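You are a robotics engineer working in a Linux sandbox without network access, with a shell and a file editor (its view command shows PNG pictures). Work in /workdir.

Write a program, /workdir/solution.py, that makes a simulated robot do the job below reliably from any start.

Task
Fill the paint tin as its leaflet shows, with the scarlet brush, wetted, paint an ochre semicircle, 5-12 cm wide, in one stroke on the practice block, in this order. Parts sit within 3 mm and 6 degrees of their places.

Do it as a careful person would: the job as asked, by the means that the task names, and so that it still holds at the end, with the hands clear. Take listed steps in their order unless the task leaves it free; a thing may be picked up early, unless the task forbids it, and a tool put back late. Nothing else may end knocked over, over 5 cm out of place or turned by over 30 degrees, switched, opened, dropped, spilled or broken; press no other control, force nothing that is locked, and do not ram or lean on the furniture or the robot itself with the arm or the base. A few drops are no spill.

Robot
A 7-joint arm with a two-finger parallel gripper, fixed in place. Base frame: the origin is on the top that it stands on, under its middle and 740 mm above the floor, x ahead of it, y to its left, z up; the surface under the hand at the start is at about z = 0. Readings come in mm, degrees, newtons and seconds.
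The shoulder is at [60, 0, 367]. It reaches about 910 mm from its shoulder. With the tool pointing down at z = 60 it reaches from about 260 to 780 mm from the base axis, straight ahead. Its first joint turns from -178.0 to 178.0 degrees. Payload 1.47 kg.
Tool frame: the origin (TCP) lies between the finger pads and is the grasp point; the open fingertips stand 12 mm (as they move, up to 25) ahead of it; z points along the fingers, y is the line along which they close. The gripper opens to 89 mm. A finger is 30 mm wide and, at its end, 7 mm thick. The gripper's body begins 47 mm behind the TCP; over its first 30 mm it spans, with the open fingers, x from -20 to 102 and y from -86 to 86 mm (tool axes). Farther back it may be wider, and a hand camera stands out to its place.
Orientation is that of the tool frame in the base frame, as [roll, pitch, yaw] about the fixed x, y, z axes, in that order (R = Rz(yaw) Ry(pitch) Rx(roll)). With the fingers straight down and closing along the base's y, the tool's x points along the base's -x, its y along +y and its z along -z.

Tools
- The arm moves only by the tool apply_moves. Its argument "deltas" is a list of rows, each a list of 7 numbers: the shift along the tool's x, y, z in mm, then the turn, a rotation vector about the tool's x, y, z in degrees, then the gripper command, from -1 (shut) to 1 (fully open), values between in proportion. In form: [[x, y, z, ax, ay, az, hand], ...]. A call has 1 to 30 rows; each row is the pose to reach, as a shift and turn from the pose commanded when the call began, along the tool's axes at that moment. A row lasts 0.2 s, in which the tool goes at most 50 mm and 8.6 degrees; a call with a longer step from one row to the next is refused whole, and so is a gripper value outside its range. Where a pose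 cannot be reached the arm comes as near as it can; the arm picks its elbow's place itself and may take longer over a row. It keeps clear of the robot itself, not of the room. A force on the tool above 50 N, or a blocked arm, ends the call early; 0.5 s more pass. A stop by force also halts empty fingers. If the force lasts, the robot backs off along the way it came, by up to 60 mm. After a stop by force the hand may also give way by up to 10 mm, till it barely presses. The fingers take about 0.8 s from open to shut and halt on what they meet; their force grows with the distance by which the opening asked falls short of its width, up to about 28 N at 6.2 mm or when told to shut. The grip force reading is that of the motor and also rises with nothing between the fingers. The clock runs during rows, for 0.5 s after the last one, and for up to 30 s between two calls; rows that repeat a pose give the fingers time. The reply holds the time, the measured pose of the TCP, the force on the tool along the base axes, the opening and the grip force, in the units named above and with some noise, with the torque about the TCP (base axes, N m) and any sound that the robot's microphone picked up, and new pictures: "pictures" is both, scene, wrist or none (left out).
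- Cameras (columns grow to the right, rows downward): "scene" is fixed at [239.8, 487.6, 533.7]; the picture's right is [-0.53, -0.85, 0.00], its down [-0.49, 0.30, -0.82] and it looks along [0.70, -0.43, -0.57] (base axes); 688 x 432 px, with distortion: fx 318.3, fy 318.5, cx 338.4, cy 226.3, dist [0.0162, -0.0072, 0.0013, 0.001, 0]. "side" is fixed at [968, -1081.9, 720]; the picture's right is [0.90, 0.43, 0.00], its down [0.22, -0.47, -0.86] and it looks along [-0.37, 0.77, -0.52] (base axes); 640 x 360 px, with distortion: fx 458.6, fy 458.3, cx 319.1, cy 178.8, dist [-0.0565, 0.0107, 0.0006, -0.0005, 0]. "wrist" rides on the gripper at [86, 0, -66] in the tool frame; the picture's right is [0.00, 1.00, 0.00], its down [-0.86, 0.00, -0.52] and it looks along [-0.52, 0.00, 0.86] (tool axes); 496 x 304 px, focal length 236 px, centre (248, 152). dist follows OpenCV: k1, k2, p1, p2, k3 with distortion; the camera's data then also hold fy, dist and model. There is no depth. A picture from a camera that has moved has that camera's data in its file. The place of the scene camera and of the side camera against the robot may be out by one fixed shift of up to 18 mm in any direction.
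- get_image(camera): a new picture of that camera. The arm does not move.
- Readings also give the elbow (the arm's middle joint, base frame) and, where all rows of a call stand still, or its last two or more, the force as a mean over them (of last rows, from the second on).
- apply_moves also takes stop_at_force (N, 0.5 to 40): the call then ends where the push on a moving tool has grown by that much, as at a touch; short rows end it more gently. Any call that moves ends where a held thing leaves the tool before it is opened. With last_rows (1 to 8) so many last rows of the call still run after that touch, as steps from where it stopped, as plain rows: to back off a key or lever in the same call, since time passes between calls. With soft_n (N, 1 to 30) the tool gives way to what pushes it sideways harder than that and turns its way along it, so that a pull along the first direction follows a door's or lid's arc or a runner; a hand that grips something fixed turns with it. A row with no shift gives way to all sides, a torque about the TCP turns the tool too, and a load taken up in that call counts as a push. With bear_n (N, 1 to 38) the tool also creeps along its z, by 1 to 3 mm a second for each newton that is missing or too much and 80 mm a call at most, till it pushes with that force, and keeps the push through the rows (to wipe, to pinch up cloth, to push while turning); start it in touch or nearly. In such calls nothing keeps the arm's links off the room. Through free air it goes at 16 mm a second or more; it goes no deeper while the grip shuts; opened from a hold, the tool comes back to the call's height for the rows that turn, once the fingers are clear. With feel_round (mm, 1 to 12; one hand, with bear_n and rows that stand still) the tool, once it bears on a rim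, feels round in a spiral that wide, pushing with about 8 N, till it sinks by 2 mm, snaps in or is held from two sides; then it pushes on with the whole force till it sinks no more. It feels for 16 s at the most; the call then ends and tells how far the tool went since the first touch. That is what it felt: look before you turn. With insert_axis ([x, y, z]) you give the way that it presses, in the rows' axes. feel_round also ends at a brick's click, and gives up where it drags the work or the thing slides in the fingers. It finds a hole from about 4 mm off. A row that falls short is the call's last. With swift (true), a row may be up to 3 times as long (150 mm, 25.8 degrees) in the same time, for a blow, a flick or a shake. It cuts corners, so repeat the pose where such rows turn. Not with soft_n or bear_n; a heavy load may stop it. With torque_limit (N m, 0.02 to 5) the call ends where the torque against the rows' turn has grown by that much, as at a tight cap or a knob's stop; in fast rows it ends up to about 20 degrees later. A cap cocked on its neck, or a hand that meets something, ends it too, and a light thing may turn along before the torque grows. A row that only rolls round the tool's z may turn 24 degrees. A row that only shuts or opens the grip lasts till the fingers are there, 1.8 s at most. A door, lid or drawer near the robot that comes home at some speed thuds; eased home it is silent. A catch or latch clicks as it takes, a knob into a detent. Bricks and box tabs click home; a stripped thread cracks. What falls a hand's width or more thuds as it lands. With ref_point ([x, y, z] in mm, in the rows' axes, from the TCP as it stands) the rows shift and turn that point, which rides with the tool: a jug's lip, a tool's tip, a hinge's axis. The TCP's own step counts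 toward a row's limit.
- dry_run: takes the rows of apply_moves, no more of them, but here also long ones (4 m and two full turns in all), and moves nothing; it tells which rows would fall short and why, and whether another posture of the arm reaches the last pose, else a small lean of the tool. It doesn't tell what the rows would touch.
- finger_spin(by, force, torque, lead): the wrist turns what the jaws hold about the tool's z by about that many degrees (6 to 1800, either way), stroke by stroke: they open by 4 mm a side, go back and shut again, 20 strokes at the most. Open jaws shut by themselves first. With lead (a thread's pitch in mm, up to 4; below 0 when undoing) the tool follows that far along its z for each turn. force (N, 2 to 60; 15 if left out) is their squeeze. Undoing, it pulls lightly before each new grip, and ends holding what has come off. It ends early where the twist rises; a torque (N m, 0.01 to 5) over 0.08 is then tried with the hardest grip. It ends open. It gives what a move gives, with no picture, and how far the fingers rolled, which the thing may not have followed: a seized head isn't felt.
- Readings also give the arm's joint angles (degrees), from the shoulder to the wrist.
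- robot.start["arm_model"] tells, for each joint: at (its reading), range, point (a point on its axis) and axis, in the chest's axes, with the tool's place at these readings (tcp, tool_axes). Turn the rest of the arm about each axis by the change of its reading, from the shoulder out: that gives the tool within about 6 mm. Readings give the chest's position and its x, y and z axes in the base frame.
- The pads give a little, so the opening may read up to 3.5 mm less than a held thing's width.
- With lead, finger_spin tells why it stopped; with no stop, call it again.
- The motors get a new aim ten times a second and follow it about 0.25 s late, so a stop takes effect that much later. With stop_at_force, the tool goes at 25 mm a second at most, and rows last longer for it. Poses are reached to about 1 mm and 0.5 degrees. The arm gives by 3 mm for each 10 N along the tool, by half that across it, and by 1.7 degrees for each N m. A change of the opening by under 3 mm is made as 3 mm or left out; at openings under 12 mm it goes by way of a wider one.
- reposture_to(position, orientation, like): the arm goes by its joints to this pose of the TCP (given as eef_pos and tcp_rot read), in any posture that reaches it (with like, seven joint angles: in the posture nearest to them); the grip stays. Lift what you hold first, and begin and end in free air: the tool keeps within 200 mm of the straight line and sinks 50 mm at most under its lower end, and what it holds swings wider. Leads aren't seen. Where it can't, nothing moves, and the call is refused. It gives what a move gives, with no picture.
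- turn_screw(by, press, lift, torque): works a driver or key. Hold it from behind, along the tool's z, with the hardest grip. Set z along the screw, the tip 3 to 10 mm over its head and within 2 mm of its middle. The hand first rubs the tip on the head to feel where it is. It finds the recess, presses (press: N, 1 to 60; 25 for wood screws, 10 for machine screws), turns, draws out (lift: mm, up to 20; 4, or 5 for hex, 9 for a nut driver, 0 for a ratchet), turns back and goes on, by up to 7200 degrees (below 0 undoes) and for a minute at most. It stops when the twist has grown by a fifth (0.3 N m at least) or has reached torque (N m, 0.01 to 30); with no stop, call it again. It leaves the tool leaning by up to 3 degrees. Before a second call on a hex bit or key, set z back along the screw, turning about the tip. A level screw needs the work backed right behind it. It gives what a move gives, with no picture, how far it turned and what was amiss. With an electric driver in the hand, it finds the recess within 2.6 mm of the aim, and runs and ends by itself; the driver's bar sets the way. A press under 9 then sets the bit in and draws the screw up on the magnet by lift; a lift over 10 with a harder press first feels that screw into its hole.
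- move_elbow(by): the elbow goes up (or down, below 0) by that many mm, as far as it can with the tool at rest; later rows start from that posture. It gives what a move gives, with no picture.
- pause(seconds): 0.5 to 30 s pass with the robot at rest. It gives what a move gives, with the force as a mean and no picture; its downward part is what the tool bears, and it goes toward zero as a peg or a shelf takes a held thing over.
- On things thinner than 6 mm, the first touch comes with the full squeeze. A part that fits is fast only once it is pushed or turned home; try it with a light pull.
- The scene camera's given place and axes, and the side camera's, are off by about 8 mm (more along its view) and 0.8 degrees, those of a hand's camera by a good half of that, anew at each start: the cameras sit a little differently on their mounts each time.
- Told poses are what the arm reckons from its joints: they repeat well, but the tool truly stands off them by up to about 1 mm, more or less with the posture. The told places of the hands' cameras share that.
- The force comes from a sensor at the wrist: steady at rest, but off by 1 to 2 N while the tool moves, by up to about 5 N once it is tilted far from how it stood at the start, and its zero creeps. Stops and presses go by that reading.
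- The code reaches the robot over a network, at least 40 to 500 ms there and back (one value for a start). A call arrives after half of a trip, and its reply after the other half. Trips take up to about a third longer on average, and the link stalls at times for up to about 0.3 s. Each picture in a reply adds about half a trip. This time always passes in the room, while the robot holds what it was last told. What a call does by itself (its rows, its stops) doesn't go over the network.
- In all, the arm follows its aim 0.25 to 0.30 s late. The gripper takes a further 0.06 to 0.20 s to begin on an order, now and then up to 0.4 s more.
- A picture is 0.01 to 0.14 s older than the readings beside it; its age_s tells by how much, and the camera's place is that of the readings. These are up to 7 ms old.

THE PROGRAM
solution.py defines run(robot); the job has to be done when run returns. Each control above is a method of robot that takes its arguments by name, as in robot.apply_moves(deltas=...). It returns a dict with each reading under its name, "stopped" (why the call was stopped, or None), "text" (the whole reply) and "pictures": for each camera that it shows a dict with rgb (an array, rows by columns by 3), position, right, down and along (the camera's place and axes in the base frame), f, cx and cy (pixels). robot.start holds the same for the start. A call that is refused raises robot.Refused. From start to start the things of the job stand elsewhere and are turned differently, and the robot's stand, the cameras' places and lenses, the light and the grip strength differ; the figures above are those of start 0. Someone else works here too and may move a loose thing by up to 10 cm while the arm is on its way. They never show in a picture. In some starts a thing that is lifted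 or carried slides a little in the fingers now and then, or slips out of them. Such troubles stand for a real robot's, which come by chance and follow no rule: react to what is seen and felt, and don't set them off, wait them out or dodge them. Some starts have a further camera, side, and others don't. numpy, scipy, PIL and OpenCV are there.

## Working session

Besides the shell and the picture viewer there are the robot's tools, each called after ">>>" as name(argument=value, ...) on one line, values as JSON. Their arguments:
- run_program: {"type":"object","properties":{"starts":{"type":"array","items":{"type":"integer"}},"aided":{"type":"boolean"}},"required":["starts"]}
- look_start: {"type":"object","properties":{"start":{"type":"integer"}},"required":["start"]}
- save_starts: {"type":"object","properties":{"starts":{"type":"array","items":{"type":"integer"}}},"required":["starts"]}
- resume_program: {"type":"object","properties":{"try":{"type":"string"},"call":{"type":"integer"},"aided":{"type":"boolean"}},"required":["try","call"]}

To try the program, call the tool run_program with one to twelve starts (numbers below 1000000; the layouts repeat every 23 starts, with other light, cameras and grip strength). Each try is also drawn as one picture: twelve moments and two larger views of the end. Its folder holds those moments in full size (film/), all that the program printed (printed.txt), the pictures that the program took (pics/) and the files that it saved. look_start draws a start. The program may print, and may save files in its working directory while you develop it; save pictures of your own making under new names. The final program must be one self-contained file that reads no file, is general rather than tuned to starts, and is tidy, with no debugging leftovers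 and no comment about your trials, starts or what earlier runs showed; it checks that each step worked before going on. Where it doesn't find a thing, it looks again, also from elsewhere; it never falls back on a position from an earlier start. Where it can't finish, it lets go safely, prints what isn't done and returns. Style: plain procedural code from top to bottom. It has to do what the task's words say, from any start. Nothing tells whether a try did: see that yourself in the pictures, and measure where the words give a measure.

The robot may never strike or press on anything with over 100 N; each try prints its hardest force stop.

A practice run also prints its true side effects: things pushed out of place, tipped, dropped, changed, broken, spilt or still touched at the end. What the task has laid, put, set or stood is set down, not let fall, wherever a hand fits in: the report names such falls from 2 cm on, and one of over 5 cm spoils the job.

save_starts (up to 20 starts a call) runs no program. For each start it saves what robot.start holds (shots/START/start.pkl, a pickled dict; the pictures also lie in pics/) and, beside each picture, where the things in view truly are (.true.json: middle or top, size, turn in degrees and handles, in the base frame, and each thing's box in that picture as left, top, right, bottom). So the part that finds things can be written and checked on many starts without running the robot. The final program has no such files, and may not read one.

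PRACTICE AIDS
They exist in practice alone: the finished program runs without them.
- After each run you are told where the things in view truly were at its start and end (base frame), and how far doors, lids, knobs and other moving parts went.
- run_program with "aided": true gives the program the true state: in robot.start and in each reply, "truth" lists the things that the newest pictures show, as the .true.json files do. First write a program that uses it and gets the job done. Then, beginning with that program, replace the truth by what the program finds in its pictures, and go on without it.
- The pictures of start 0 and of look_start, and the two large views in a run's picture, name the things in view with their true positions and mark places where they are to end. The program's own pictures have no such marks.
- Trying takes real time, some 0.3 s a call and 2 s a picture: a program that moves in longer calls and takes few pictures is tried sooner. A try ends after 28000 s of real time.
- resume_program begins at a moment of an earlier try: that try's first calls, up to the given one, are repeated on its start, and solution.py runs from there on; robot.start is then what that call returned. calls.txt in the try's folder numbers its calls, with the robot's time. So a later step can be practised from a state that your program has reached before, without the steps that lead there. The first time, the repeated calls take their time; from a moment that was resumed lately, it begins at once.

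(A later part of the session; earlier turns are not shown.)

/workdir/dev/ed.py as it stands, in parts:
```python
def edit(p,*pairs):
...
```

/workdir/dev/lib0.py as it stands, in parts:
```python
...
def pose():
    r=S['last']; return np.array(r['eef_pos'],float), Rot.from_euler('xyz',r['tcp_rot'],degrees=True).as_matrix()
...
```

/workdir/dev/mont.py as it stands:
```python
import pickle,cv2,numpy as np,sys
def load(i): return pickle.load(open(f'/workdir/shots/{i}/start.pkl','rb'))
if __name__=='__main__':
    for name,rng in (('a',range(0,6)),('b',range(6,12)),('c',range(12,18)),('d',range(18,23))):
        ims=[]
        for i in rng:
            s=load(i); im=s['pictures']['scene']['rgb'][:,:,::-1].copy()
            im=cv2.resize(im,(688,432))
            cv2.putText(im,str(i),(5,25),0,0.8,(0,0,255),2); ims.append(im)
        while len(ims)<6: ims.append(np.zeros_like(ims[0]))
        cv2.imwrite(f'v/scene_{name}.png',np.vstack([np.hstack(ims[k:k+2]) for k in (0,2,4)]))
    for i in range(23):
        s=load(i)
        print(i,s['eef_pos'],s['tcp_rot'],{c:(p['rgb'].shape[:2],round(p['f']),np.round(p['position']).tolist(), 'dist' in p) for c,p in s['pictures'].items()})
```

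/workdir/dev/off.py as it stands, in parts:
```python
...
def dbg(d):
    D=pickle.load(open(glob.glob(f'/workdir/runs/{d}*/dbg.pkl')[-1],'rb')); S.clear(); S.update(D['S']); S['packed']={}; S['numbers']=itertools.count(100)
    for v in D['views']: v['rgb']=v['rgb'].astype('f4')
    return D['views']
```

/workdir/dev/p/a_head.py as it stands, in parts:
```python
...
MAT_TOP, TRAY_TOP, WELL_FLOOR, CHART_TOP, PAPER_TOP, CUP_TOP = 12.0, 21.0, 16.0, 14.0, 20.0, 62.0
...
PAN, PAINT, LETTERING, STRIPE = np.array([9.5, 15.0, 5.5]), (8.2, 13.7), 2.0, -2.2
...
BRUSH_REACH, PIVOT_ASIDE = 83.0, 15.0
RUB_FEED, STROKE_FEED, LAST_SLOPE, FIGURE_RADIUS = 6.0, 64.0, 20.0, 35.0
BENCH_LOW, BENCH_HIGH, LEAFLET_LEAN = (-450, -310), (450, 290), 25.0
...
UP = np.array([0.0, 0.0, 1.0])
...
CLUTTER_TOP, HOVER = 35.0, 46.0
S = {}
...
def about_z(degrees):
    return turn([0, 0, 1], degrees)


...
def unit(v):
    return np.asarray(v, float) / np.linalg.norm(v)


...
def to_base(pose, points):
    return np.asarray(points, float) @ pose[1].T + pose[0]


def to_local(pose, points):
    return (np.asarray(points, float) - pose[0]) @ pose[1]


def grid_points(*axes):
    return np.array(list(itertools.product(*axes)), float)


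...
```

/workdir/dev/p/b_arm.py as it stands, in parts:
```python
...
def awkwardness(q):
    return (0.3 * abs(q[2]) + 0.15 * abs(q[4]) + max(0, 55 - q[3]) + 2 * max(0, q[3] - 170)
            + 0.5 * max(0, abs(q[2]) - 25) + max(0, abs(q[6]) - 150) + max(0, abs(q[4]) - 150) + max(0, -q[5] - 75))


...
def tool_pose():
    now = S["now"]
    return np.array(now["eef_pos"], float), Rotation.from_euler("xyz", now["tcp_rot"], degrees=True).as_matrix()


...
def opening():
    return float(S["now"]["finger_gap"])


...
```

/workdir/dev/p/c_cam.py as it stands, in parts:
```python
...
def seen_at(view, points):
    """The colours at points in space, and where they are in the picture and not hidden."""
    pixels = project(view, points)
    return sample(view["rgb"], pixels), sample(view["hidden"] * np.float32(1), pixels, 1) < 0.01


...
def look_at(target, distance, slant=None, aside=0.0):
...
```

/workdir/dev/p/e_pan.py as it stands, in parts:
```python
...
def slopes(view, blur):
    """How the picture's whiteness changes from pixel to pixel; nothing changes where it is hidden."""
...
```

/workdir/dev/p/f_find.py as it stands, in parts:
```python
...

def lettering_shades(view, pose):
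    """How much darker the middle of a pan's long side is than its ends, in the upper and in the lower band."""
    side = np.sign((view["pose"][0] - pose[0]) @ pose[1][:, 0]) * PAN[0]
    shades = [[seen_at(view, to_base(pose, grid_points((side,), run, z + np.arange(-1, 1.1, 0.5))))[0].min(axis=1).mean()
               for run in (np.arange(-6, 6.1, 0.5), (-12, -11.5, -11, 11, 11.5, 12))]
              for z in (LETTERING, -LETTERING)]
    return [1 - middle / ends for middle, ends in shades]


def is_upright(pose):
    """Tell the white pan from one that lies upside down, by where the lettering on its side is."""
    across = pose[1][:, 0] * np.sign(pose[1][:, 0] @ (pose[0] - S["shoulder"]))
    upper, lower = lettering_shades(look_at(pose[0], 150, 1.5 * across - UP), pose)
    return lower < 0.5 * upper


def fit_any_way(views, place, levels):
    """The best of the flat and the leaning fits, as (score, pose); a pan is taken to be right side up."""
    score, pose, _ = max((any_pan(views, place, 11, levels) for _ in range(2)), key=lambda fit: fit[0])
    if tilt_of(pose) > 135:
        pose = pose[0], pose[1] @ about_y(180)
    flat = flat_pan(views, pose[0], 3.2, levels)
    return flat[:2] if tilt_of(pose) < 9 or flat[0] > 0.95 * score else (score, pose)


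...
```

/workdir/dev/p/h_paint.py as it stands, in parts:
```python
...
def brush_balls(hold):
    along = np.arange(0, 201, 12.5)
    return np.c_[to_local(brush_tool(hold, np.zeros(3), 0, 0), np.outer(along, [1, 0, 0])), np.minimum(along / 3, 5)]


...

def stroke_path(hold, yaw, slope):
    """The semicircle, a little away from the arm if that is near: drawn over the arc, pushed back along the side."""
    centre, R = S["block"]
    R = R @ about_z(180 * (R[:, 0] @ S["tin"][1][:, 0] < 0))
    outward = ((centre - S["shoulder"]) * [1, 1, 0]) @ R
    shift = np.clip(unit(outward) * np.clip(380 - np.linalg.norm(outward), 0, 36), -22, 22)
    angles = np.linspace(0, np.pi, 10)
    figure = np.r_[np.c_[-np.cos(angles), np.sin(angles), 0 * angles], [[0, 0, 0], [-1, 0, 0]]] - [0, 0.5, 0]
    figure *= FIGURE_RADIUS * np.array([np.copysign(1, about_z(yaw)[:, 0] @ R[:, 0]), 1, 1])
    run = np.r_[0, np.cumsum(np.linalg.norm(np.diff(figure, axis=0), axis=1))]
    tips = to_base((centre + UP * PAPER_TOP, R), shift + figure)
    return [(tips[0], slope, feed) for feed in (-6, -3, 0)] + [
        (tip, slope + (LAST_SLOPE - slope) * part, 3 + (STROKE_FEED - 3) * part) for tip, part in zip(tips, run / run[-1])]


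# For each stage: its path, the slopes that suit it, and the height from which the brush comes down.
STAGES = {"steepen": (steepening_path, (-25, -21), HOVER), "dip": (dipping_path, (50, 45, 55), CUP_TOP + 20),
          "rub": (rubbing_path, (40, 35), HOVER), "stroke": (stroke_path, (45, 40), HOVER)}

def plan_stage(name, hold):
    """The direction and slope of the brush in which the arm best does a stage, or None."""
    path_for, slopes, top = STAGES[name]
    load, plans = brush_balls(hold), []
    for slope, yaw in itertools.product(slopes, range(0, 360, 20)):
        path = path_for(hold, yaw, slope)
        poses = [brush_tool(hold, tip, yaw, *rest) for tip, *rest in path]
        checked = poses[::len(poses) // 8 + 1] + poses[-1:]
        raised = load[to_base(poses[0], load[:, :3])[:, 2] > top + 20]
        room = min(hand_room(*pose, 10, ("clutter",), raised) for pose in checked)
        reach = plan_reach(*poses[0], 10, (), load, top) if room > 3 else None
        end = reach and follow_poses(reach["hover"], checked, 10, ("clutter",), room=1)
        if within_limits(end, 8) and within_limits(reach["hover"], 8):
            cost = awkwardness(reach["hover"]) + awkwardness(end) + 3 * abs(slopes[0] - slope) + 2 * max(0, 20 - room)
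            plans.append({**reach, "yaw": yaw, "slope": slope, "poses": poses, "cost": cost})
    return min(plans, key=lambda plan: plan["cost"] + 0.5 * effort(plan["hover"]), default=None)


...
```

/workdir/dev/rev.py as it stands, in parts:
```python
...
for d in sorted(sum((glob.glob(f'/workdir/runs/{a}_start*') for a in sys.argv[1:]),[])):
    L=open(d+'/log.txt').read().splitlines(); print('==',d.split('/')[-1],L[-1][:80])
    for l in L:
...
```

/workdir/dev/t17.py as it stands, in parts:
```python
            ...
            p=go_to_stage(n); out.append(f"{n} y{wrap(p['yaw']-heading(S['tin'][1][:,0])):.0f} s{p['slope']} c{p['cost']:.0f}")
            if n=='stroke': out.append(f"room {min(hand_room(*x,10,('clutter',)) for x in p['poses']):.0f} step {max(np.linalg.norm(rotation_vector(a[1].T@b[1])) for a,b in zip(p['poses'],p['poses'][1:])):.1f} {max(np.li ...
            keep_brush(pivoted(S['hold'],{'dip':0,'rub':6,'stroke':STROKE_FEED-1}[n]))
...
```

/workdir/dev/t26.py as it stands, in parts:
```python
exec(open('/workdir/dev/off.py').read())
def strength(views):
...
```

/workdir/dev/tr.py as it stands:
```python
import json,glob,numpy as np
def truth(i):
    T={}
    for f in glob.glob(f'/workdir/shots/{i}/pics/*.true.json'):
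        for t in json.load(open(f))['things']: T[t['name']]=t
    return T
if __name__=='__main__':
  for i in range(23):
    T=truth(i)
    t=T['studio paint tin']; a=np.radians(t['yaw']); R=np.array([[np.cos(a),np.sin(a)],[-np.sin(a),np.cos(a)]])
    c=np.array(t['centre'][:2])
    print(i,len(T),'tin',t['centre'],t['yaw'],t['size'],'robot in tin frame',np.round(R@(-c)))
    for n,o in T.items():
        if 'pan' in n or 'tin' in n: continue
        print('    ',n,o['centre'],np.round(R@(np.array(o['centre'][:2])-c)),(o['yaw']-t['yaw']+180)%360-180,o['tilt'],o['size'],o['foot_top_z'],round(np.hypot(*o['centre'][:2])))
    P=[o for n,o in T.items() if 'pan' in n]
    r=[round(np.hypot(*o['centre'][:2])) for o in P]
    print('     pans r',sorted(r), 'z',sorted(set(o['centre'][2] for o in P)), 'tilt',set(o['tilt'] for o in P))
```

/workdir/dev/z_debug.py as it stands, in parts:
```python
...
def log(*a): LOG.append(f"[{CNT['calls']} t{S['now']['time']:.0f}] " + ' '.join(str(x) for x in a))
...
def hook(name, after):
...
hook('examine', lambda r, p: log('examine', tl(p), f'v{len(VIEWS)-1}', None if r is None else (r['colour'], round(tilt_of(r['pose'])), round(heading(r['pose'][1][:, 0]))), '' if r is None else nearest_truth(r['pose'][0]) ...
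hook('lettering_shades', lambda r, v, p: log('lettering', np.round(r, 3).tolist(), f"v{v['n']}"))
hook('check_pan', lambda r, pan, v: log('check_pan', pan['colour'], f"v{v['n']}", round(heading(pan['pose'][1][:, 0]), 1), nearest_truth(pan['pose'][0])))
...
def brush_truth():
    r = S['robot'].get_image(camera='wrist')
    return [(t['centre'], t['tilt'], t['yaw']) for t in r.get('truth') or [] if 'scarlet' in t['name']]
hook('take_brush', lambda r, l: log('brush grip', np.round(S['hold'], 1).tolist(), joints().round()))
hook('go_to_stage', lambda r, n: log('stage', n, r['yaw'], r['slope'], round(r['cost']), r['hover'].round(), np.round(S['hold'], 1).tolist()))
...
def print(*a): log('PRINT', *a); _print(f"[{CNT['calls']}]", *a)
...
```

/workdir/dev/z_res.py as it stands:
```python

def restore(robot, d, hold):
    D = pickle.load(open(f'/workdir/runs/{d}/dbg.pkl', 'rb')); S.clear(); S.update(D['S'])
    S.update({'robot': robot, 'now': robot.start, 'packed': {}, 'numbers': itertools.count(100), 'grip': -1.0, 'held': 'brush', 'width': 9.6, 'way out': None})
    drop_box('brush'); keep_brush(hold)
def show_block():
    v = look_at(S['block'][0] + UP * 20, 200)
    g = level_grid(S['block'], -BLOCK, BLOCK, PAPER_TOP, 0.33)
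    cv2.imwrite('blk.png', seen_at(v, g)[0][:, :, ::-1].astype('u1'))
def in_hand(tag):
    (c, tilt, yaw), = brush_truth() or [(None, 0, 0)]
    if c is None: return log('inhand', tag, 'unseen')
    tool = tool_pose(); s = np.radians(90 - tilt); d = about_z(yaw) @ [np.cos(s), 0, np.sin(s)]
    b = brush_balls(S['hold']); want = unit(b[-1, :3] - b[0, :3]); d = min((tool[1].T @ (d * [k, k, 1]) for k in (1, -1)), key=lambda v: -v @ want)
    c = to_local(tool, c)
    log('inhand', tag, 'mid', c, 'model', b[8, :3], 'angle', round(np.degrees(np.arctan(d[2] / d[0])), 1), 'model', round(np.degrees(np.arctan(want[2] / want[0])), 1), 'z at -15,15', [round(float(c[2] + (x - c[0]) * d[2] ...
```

View /workdir/v/a.png

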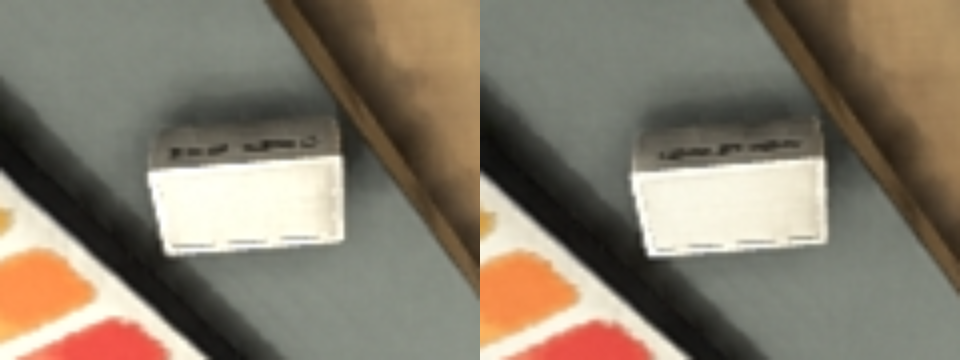

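```bash
cd /workdir && cat > dev/t28.py <<'E'
exec(open('/workdir/dev/off.py').read())
import glob,re,os
ims=[]
for d in sorted(glob.glob('/workdir/runs/0*')):
    if not os.path.exists(d+'/log.txt'): continue
    L=open(d+'/log.txt').read().splitlines(); D=None
    for a,b in zip(L,L[1:]):
        if 'lettering' not in a: continue
        if D is None: D=pickle.load(open(d+'/dbg.pkl','rb'))
        k=int(re.search(r' v(\d+)',a).group(1)); v=dict(D['views'][k]); v['rgb']=v['rgb'].astype('f4')
        m=re.search(r'\((\w+), (\d+), (-?\d+)\) \| (.*?) +d\[(.*?)\] tilt (\d+)',b)
        name=m.group(4); t=[x for n,x in v['truth'].items() if n.startswith(name)][0]
        c=np.array(t['centre'],float)-np.array(m.group(5).split(),float); pose=(c,about_z(int(m.group(3))))
        side=np.sign((v['pose'][0]-c)@pose[1][:,0])*PAN[0]
        zs=np.arange(-7,7.1,.25); ys=np.arange(-14,14.1,.25)
        im=seen_at(v,to_base(pose,grid_points((side,),ys,zs)))[0].reshape(len(ys),len(zs),3)
        g=im.min(axis=2)
        mid=g[np.abs(ys)<=7].mean(0); ends=g[(np.abs(ys)>=10.5)&(np.abs(ys)<=12)].mean(0); p=1-mid/ends
        rough=np.abs(g-gaussian_filter1d(g,6,axis=0))[np.abs(ys)<=8].mean(0)/mid
        print(d[-11:],k,name[:7],m.group(6),(p[4:-4:4]*100).round().astype(int),(rough[4:-4:4]*100).round().astype(int))
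        im=cv2.resize(im.transpose(1,0,2)[::-1].astype('u1'),None,fx=2,fy=2); cv2.putText(im,f'{name[:3]}{m.group(6)}',(2,12),0,.45,(255,0,0)); ims.append(im)
while len(ims)%5: ims.append(ims[0]*0)
cv2.imwrite('/workdir/v/a.png',np.vstack([np.hstack(ims[i:i+5]) for i in range(0,len(ims),5)])[:,:,::-1])
E
python3 dev/t28.py
```

```text
013_start16 25 chinese 0 [ 7  5  0  0  2 -1  0  5 11  7  0  3  7] [ 1  1  1  1  1  1  1  7 17  7  1  1  1]
013_start16 30 yellow  180 [ 1  0 -1 -4 11 14 -1  1  8  4  0  3  3] [ 2  2  1  3 10  9  2  4  3  3  1  1  1]
/019_start1 27 chinese 0 [ -1   1  -4   1   1   0   5 -17  -6   0  -1  10  -2] [ 1  1  1  1  1  0  1 15 16  3  0  2  1]
/019_start1 54 chinese 0 [ 7  6  5  0  1 -1 -6 10 22  7  0 -1  2] [ 2  2  2  1  1  0  1 18 13  3  1  2  1]
019_start20 105 chinese 0 [ 7  9 11  6 -2 -1  0 -2  7 13  2 -2 -8] [ 1  2  2  2  2  1  1  1 12 11  3  1  4]
020_start14 31 chinese 0 [  8  10   8  14   2   0   2  -1  24 -21  -9  -9 -10] [ 1  2  1  2  1  1  1  4 25 23  3  1  3]
020_start18 34 chinese 0 [ 9  2 -7 -4 -4 -5 -3 15 20 -2 -3  2  1] [ 1  1  2  1  1  1  1  6 10  2  1  1  1]
028_start18 26 chinese 0 [  9   1 -11  -9  -5  -5  -2   8  18   3   0  -1  -2] [ 1  1  1  1  1  1  1  4 11  4  1  1  1]
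028_start22 25 chinese 0 [12  6 -6  0 -3  1 -1  1 31 -3  0 -1  2] [ 3  1  2  2  2  1  1  9 17 10  1  1  3]
028_start22 68 lemon y 142 [ -2 -20 -22 -17   4   0  -5   2  -5   2   0   1   3] [ 1  1  1  4 18 12  2  2  1  2  1  0  1]
028_start22 73 chinese 0 [ 9  9  6  4 -1  1  2 -9 26 16  1  2  2] [ 2  2  2  2  1  1  1  9 12 11  1  1  4]
028_start22 78 lemon y 180 [12  3 -4  5  5 -6 -7 -5 -3 -1 -4  1 -5] [ 2  1  1  4 14  7  1  2  1  1  1  0  1]
/028_start4 24 chinese 0 [ 6  0 -2 -3 -2 -2 -6 11 21 -6 -4  1  0] [ 2  1  1  1  1  0  1 10 14  3  1  1  1]
031_start23 26 chinese 0 [ 14  10   7   5   6   2 -15  18  11 -10  -4   3  -4] [ 2  2  2  2  2  2  9 14 11  2  3  3  0]
031_start23 87 chinese 0 [ 14  14  10   4   4   0 -10  -3   1 -15  -4   1  -6] [ 2  2  2  1  2  2  4 16 16  4  2  5  1]
031_start23 91 chinese 0 [ 11   8   0   2   0  -3   7  23  20   2   3 -11  -3] [ 2  2  3  2  2  2  6 17 12  3  2  4  1]
031_start23 96 chinese 0 [17  3 -2  0 -1 -5 -7 14 19 -4 -1 -6  2] [ 3  3  2  2  2  1  4 20 18  4  1  4  1]
031_start25 26 chinese 0 [ 3 -1 -3 -3 -2 -3  2 20  6  0  0  1  3] [1 1 1 1 1 0 4 9 6 1 1 1 1]
031_start26 88 chinese 0 [ 4  3  2  3 -1  1 -5 -7 19 22 -6 -3 -4] [ 1  2  2  1  2  1  1  2 20 19  3  1  3]
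031_start28 25 chinese 0 [10  9  7  0 -3  0 -1  0  9 18  4  1 -1] [ 2  2  2  2  2  2  1  1  8 12  2  1  1]
031_start29 33 chinese 0 [  6   8 -17 -16  -7  -6  -5   6  23  10   3   0   3] [ 1  2  2  2  1  1  1  7 23 12  1  1  3]
031_start39 21 chinese 0 [11  8  6  4  1  3  1  7 16  3 -1 -4  2] [ 1  1  1  1  1  0  1  5 13  5  1  0  1]
031_start39 27 yellow  180 [ 3 -2 -2  3  8  3  2  4  5  4  3  4  2] [1 1 1 2 4 2 1 1 1 1 1 1 1]
```

View /workdir/v/a.png

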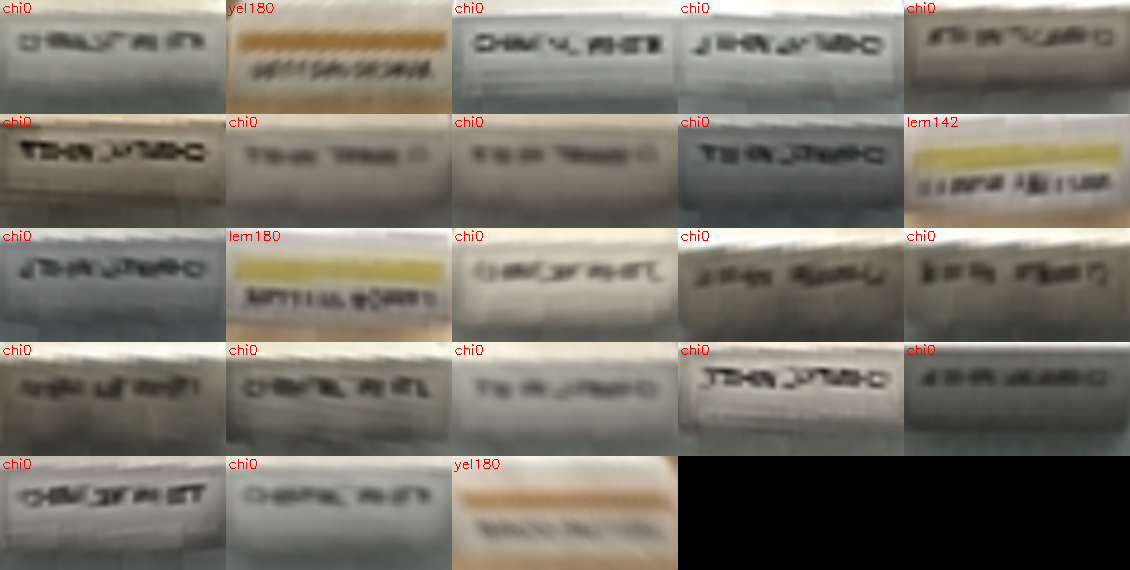

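```bash
cd /workdir && cat > /tmp/e1.py <<'E'
exec(open('/workdir/dev/ed.py').read())
edit('f_find.py',(('def lettering_shades','def fit_any_way'),'''def is_upright(pose):
    """Tell the white pan from one that lies upside down, by how high the lettering on its side is."""
    across = pose[1][:, 0] * np.sign(pose[1][:, 0] @ (pose[0] - S["shoulder"]))
    view = look_at(pose[0], 150, 1.5 * across - UP)
    side = np.sign((view["pose"][0] - pose[0]) @ pose[1][:, 0]) * PAN[0]
    run, heights = np.arange(-12, 12.1, 0.25), np.arange(-4, 4.1, 0.25)
    shade = seen_at(view, to_base(pose, grid_points((side,), run, heights)))[0].min(axis=1).reshape(len(run), -1)
    roughness = np.abs(shade - gaussian_filter1d(shade, 6, axis=0))[16:-16].mean(axis=0) / (shade.mean(axis=0) + 1)
    return heights[roughness.argmax()] > 0


'''))
edit('a_head.py',('64.0, 20.0, 35.0','64.0, 19.0, 35.0'))
edit('h_paint.py',
(('def stroke_path','# For each stage'),'''def chatter(path, yaw):
    """How apt the tip is to hop, as it does where a steep brush is pushed along."""
    return max(-(b[0] - a[0]) @ about_z(yaw)[:, 0] / (np.linalg.norm(b[0] - a[0]) + 0.1) * np.tan(np.radians(a[1]))
               for a, b in zip(path, path[1:] + path[-1:]))


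def stroke_path(hold, yaw, slope):
    """The semicircle, a little away from the arm if that is near, gone round in the smoothest way."""
    centre, R = S["block"]
    R = R @ about_z(180 * (R[:, 0] @ S["tin"][1][:, 0] < 0))
    outward = ((centre - S["shoulder"]) * [1, 1, 0]) @ R
    shift = np.clip(unit(outward) * np.clip(380 - np.linalg.norm(outward), 0, 36), -22, 22)
    angles = np.linspace(0, np.pi, 10)
    figure = np.r_[np.c_[-np.cos(angles), np.sin(angles), 0 * angles], grid_points((0.33, -0.33, -1), (0,), (0,))]
    paths = []
    for mirror, order in itertools.product((1, -1), (1, -1)):
        tips = shift + FIGURE_RADIUS * (figure[::order] * [mirror, 1, 1] - [0, 0.5, 0])
        run = np.r_[0, np.cumsum(np.linalg.norm(np.diff(tips, axis=0), axis=1))]
        tips = to_base((centre + UP * PAPER_TOP, R), tips)
        landing = [(tips[0], slope, feed) for feed in (-6, -3, 0)]
        paths.append(landing + [(tip, slope + (LAST_SLOPE - slope) * part, 3 + (STROKE_FEED - 3) * part)
                                for tip, part in zip(tips, run / run[-1])])
    return min(paths, key=lambda path: chatter(path, yaw))


'''),
('(stroke_path, (45, 40), HOVER)','(stroke_path, (27, 31, 35, 39), HOVER)'),
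('''            cost = awkwardness(reach["hover"]) + awkwardness(end) + 3 * abs(slopes[0] - slope) + 2 * max(0, 20 - room)
''','''            cost = awkwardness(reach["hover"]) + awkwardness(end) + 3 * abs(slopes[0] - slope) + 2 * max(0, 20 - room)
            cost += 80 * chatter(path, yaw) * (name == "stroke")
'''))
edit('z_debug.py',("hook('lettering_shades', lambda r, v, p: log('lettering', np.round(r, 3).tolist(), f\"v{v['n']}\"))","hook('is_upright', lambda r, p: log('upright', r, f'v{len(VIEWS)-1}'))"),
("hook('take_brush',",'''def in_hand(tag):
    if not TR: return
    (c, tilt, yaw), = brush_truth() or [(None, 0, 0)]
    if c is None: return log('inhand', tag, 'unseen')
    tool = tool_pose(); s = np.radians(90 - tilt); d = about_z(yaw) @ [np.cos(s), 0, np.sin(s)]
    b = brush_balls(S['hold']); want = unit(b[-1, :3] - b[0, :3]); d = min((tool[1].T @ (d * [k, k, 1]) for k in (1, -1)), key=lambda v: -abs(v @ want)); d = d * np.sign(d @ want)
    c = to_local(tool, c)
    log('inhand', tag, 'mid', c, 'model', b[8, :3], 'angle', round(np.degrees(np.arctan(d[2] / d[0])), 1), 'model', round(np.degrees(np.arctan(want[2] / want[0])), 1), 'tip err', c - 100 * d - b[0, :3], opening())
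for _n in ('take_brush', 'steepen_brush', 'take_up_paint', 'make_stroke'): hook(_n, lambda r, *a, _n=_n: in_hand(_n))
hook('take_brush','''))
s=open('/workdir/dev/z_res.py').read(); open('/workdir/dev/z_res.py','w').write(s[:s.index('def in_hand')])
E
python3 /tmp/e1.py; dev/build.sh dev/z_debug.py; sed -i 's/out.append(f"room {/out.append(f"chat {chatter(stroke_path(0,p[chr(121)+chr(97)+chr(119)],p[chr(115)+chr(108)+chr(111)+chr(112)+chr(101)]),p[chr(121)+chr(97)+chr(119)]):.2f} room {/' dev/t17.py
(python3 dev/t17.py 0 1 3 4 6 8 9 10 > /tmp/a.txt 2>&1 &  python3 dev/t17.py 11 12 14 15 16 18 19 20 > /tmp/b.txt 2>&1; wait); cat /tmp/a.txt /tmp/b.txt | sed 's/steep.*rub/rub/'
```

```text
2110 solution.py
0 21 hold [180.0, -19.0, 13.0] j4 65 | rub y-15 s40 c1 | stroke y-115 s27 c46 | chat 0.36 room 19 step 6.9 24 | ret 21 of -24.0
1 15 hold [180.0, -22.0, 13.0] j4 58 | rub y-20 s40 c1 | stroke y-100 s27 c50 | chat 0.41 room 19 step 6.9 24 | ret 21 of -24.0
3 21 hold [180.0, 0.0, 13.0] j4 167 | rub y110 s40 c1 | stroke y30 s35 c79 | chat 0.41 room 18 step 5.9 24 | ret 21 of -24.0
4 20 hold [180.0, 0.0, 13.0] j4 165 | rub y111 s40 c1 | stroke y31 s31 c77 | chat 0.37 room 17 step 6.4 25 | ret 21 of -24.0
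6 22 hold [180.0, 0.0, 13.0] j4 162 | rub y-26 s40 c1 | stroke y-126 s35 c74 | chat 0.41 room 19 step 5.9 24 | ret 21 of -24.0
8 22 hold [180.0, 0.0, 13.0] j4 165 | rub y-24 s40 c1 | stroke y56 s27 c70 | chat 0.28 room 9 step 6.9 24 | no free way
9 20 hold [180.0, 0.0, 13.0] j4 170 | rub y110 s40 c1 | stroke y50 s35 c74 | chat 0.32 room 17 step 5.9 24 | ret 21 of -24.0
10 24 hold [180.0, 0.0, 13.0] j4 166 | rub y116 s40 c1 | stroke y36 s27 c73 | chat 0.33 room 14 step 6.9 25 | ret 21 of -24.0
11 23 hold [180.0, 0.0, 13.0] j4 166 | rub y-25 s40 c1 | stroke y55 s27 c69 | chat 0.29 room 10 step 6.9 24 | no free way
12 15 hold [180.0, -22.0, 13.0] j4 59 | rub y-155 s40 c0 | stroke y-95 s27 c52 | chat 0.42 room 19 step 6.9 24 | ret 21 of -24.0
14 21 hold [180.0, 0.0, 13.0] j4 164 | rub y110 s40 c1 | stroke y30 s31 c78 | chat 0.38 room 17 step 6.4 25 | ret 21 of -24.0
15 21 hold [180.0, 0.0, 13.0] j4 165 | rub y109 s40 c1 | stroke y29 s35 c80 | chat 0.41 room 18 step 5.9 24 | ret 21 of -24.0
16 20 hold [180.0, 0.0, 13.0] j4 170 | rub y110 s40 c1 | stroke y50 s35 c74 | chat 0.32 room 17 step 5.9 24 | ret 21 of -24.0
18 10 hold [180.0, -22.0, 13.0] j4 46 | rub y-140 s40 c0 | stroke y-100 s27 c60 | chat 0.41 room 19 step 6.9 24 | ret 21 of -24.0
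19 20 hold [180.0, 0.0, 13.0] j4 169 | rub y112 s40 c1 | stroke y32 s35 c78 | chat 0.40 room 18 step 5.9 24 | ret 21 of -24.0
20 23 hold [180.0, 0.0, 13.0] j4 164 | rub y95 s40 c2 | stroke y35 s27 c76 | chat 0.33 room 14 step 6.9 25 | ret 21 of -24.0
```

```bash
cd /workdir && wc -l dev/p/*.py && ls dev runs | head -120
```

```text
  116 dev/p/a_head.py
  284 dev/p/b_arm.py
  368 dev/p/c_cam.py
  233 dev/p/d_survey.py
  129 dev/p/e_pan.py
  153 dev/p/f_find.py
  429 dev/p/g_fill.py
  258 dev/p/h_paint.py
   62 dev/p/y_main.py
   40 dev/p/z_collect.py
 2072 total
dev:
build.sh
cal.py
cal1.pkl
cols.pkl
crops.py
e1.py
e2.py
e3.py
e4.py
e5.py
e6.py
e7.py
ed.py
fake.py
geo.py
h_paint_clutch.py
h_paint_old.txt
h_paint_stop.py
kin.py
lay.py
lay2.py
lib0.py
mont.py
moved.py
off.py
p
rect.py
rev.py
show.py
t1.py
t10.py
t11.py
t12.py
t13.py
t14.py
t15.py
t16.py
t17.py
t18.py
t19.py
t2.py
t20.py
t21.py
t22.py
t23.py
t24.py
t25.py
t26.py
t27.py
t28.py
t3.py
t4.py
t5.py
t6.py
t7.py
t8.py
t9.py
tr.py
tr2.py
z_debug.py
z_e.py
z_paint.py
z_res.py

runs:
003_start1
004_start1
005_start1
006_start1
007_start0
008_start0
009_start0
010_start0
011_start2
012_start12
012_start14
012_start16
012_start18
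012_start20
012_start22
012_start4
012_start6
013_start16
014_start12
014_start9
015_start9
016_start9
017_start9
018_start9
019_start1
019_start20
020_start14
020_start18
021_start9
022_start12
023_start14
024_start14
025_start14
026_start14
027_start14
028_start18
028_start22
028_start4
029_start4
030_start4
031_start23
031_start25
031_start26
031_start28
031_start29
031_start39
```

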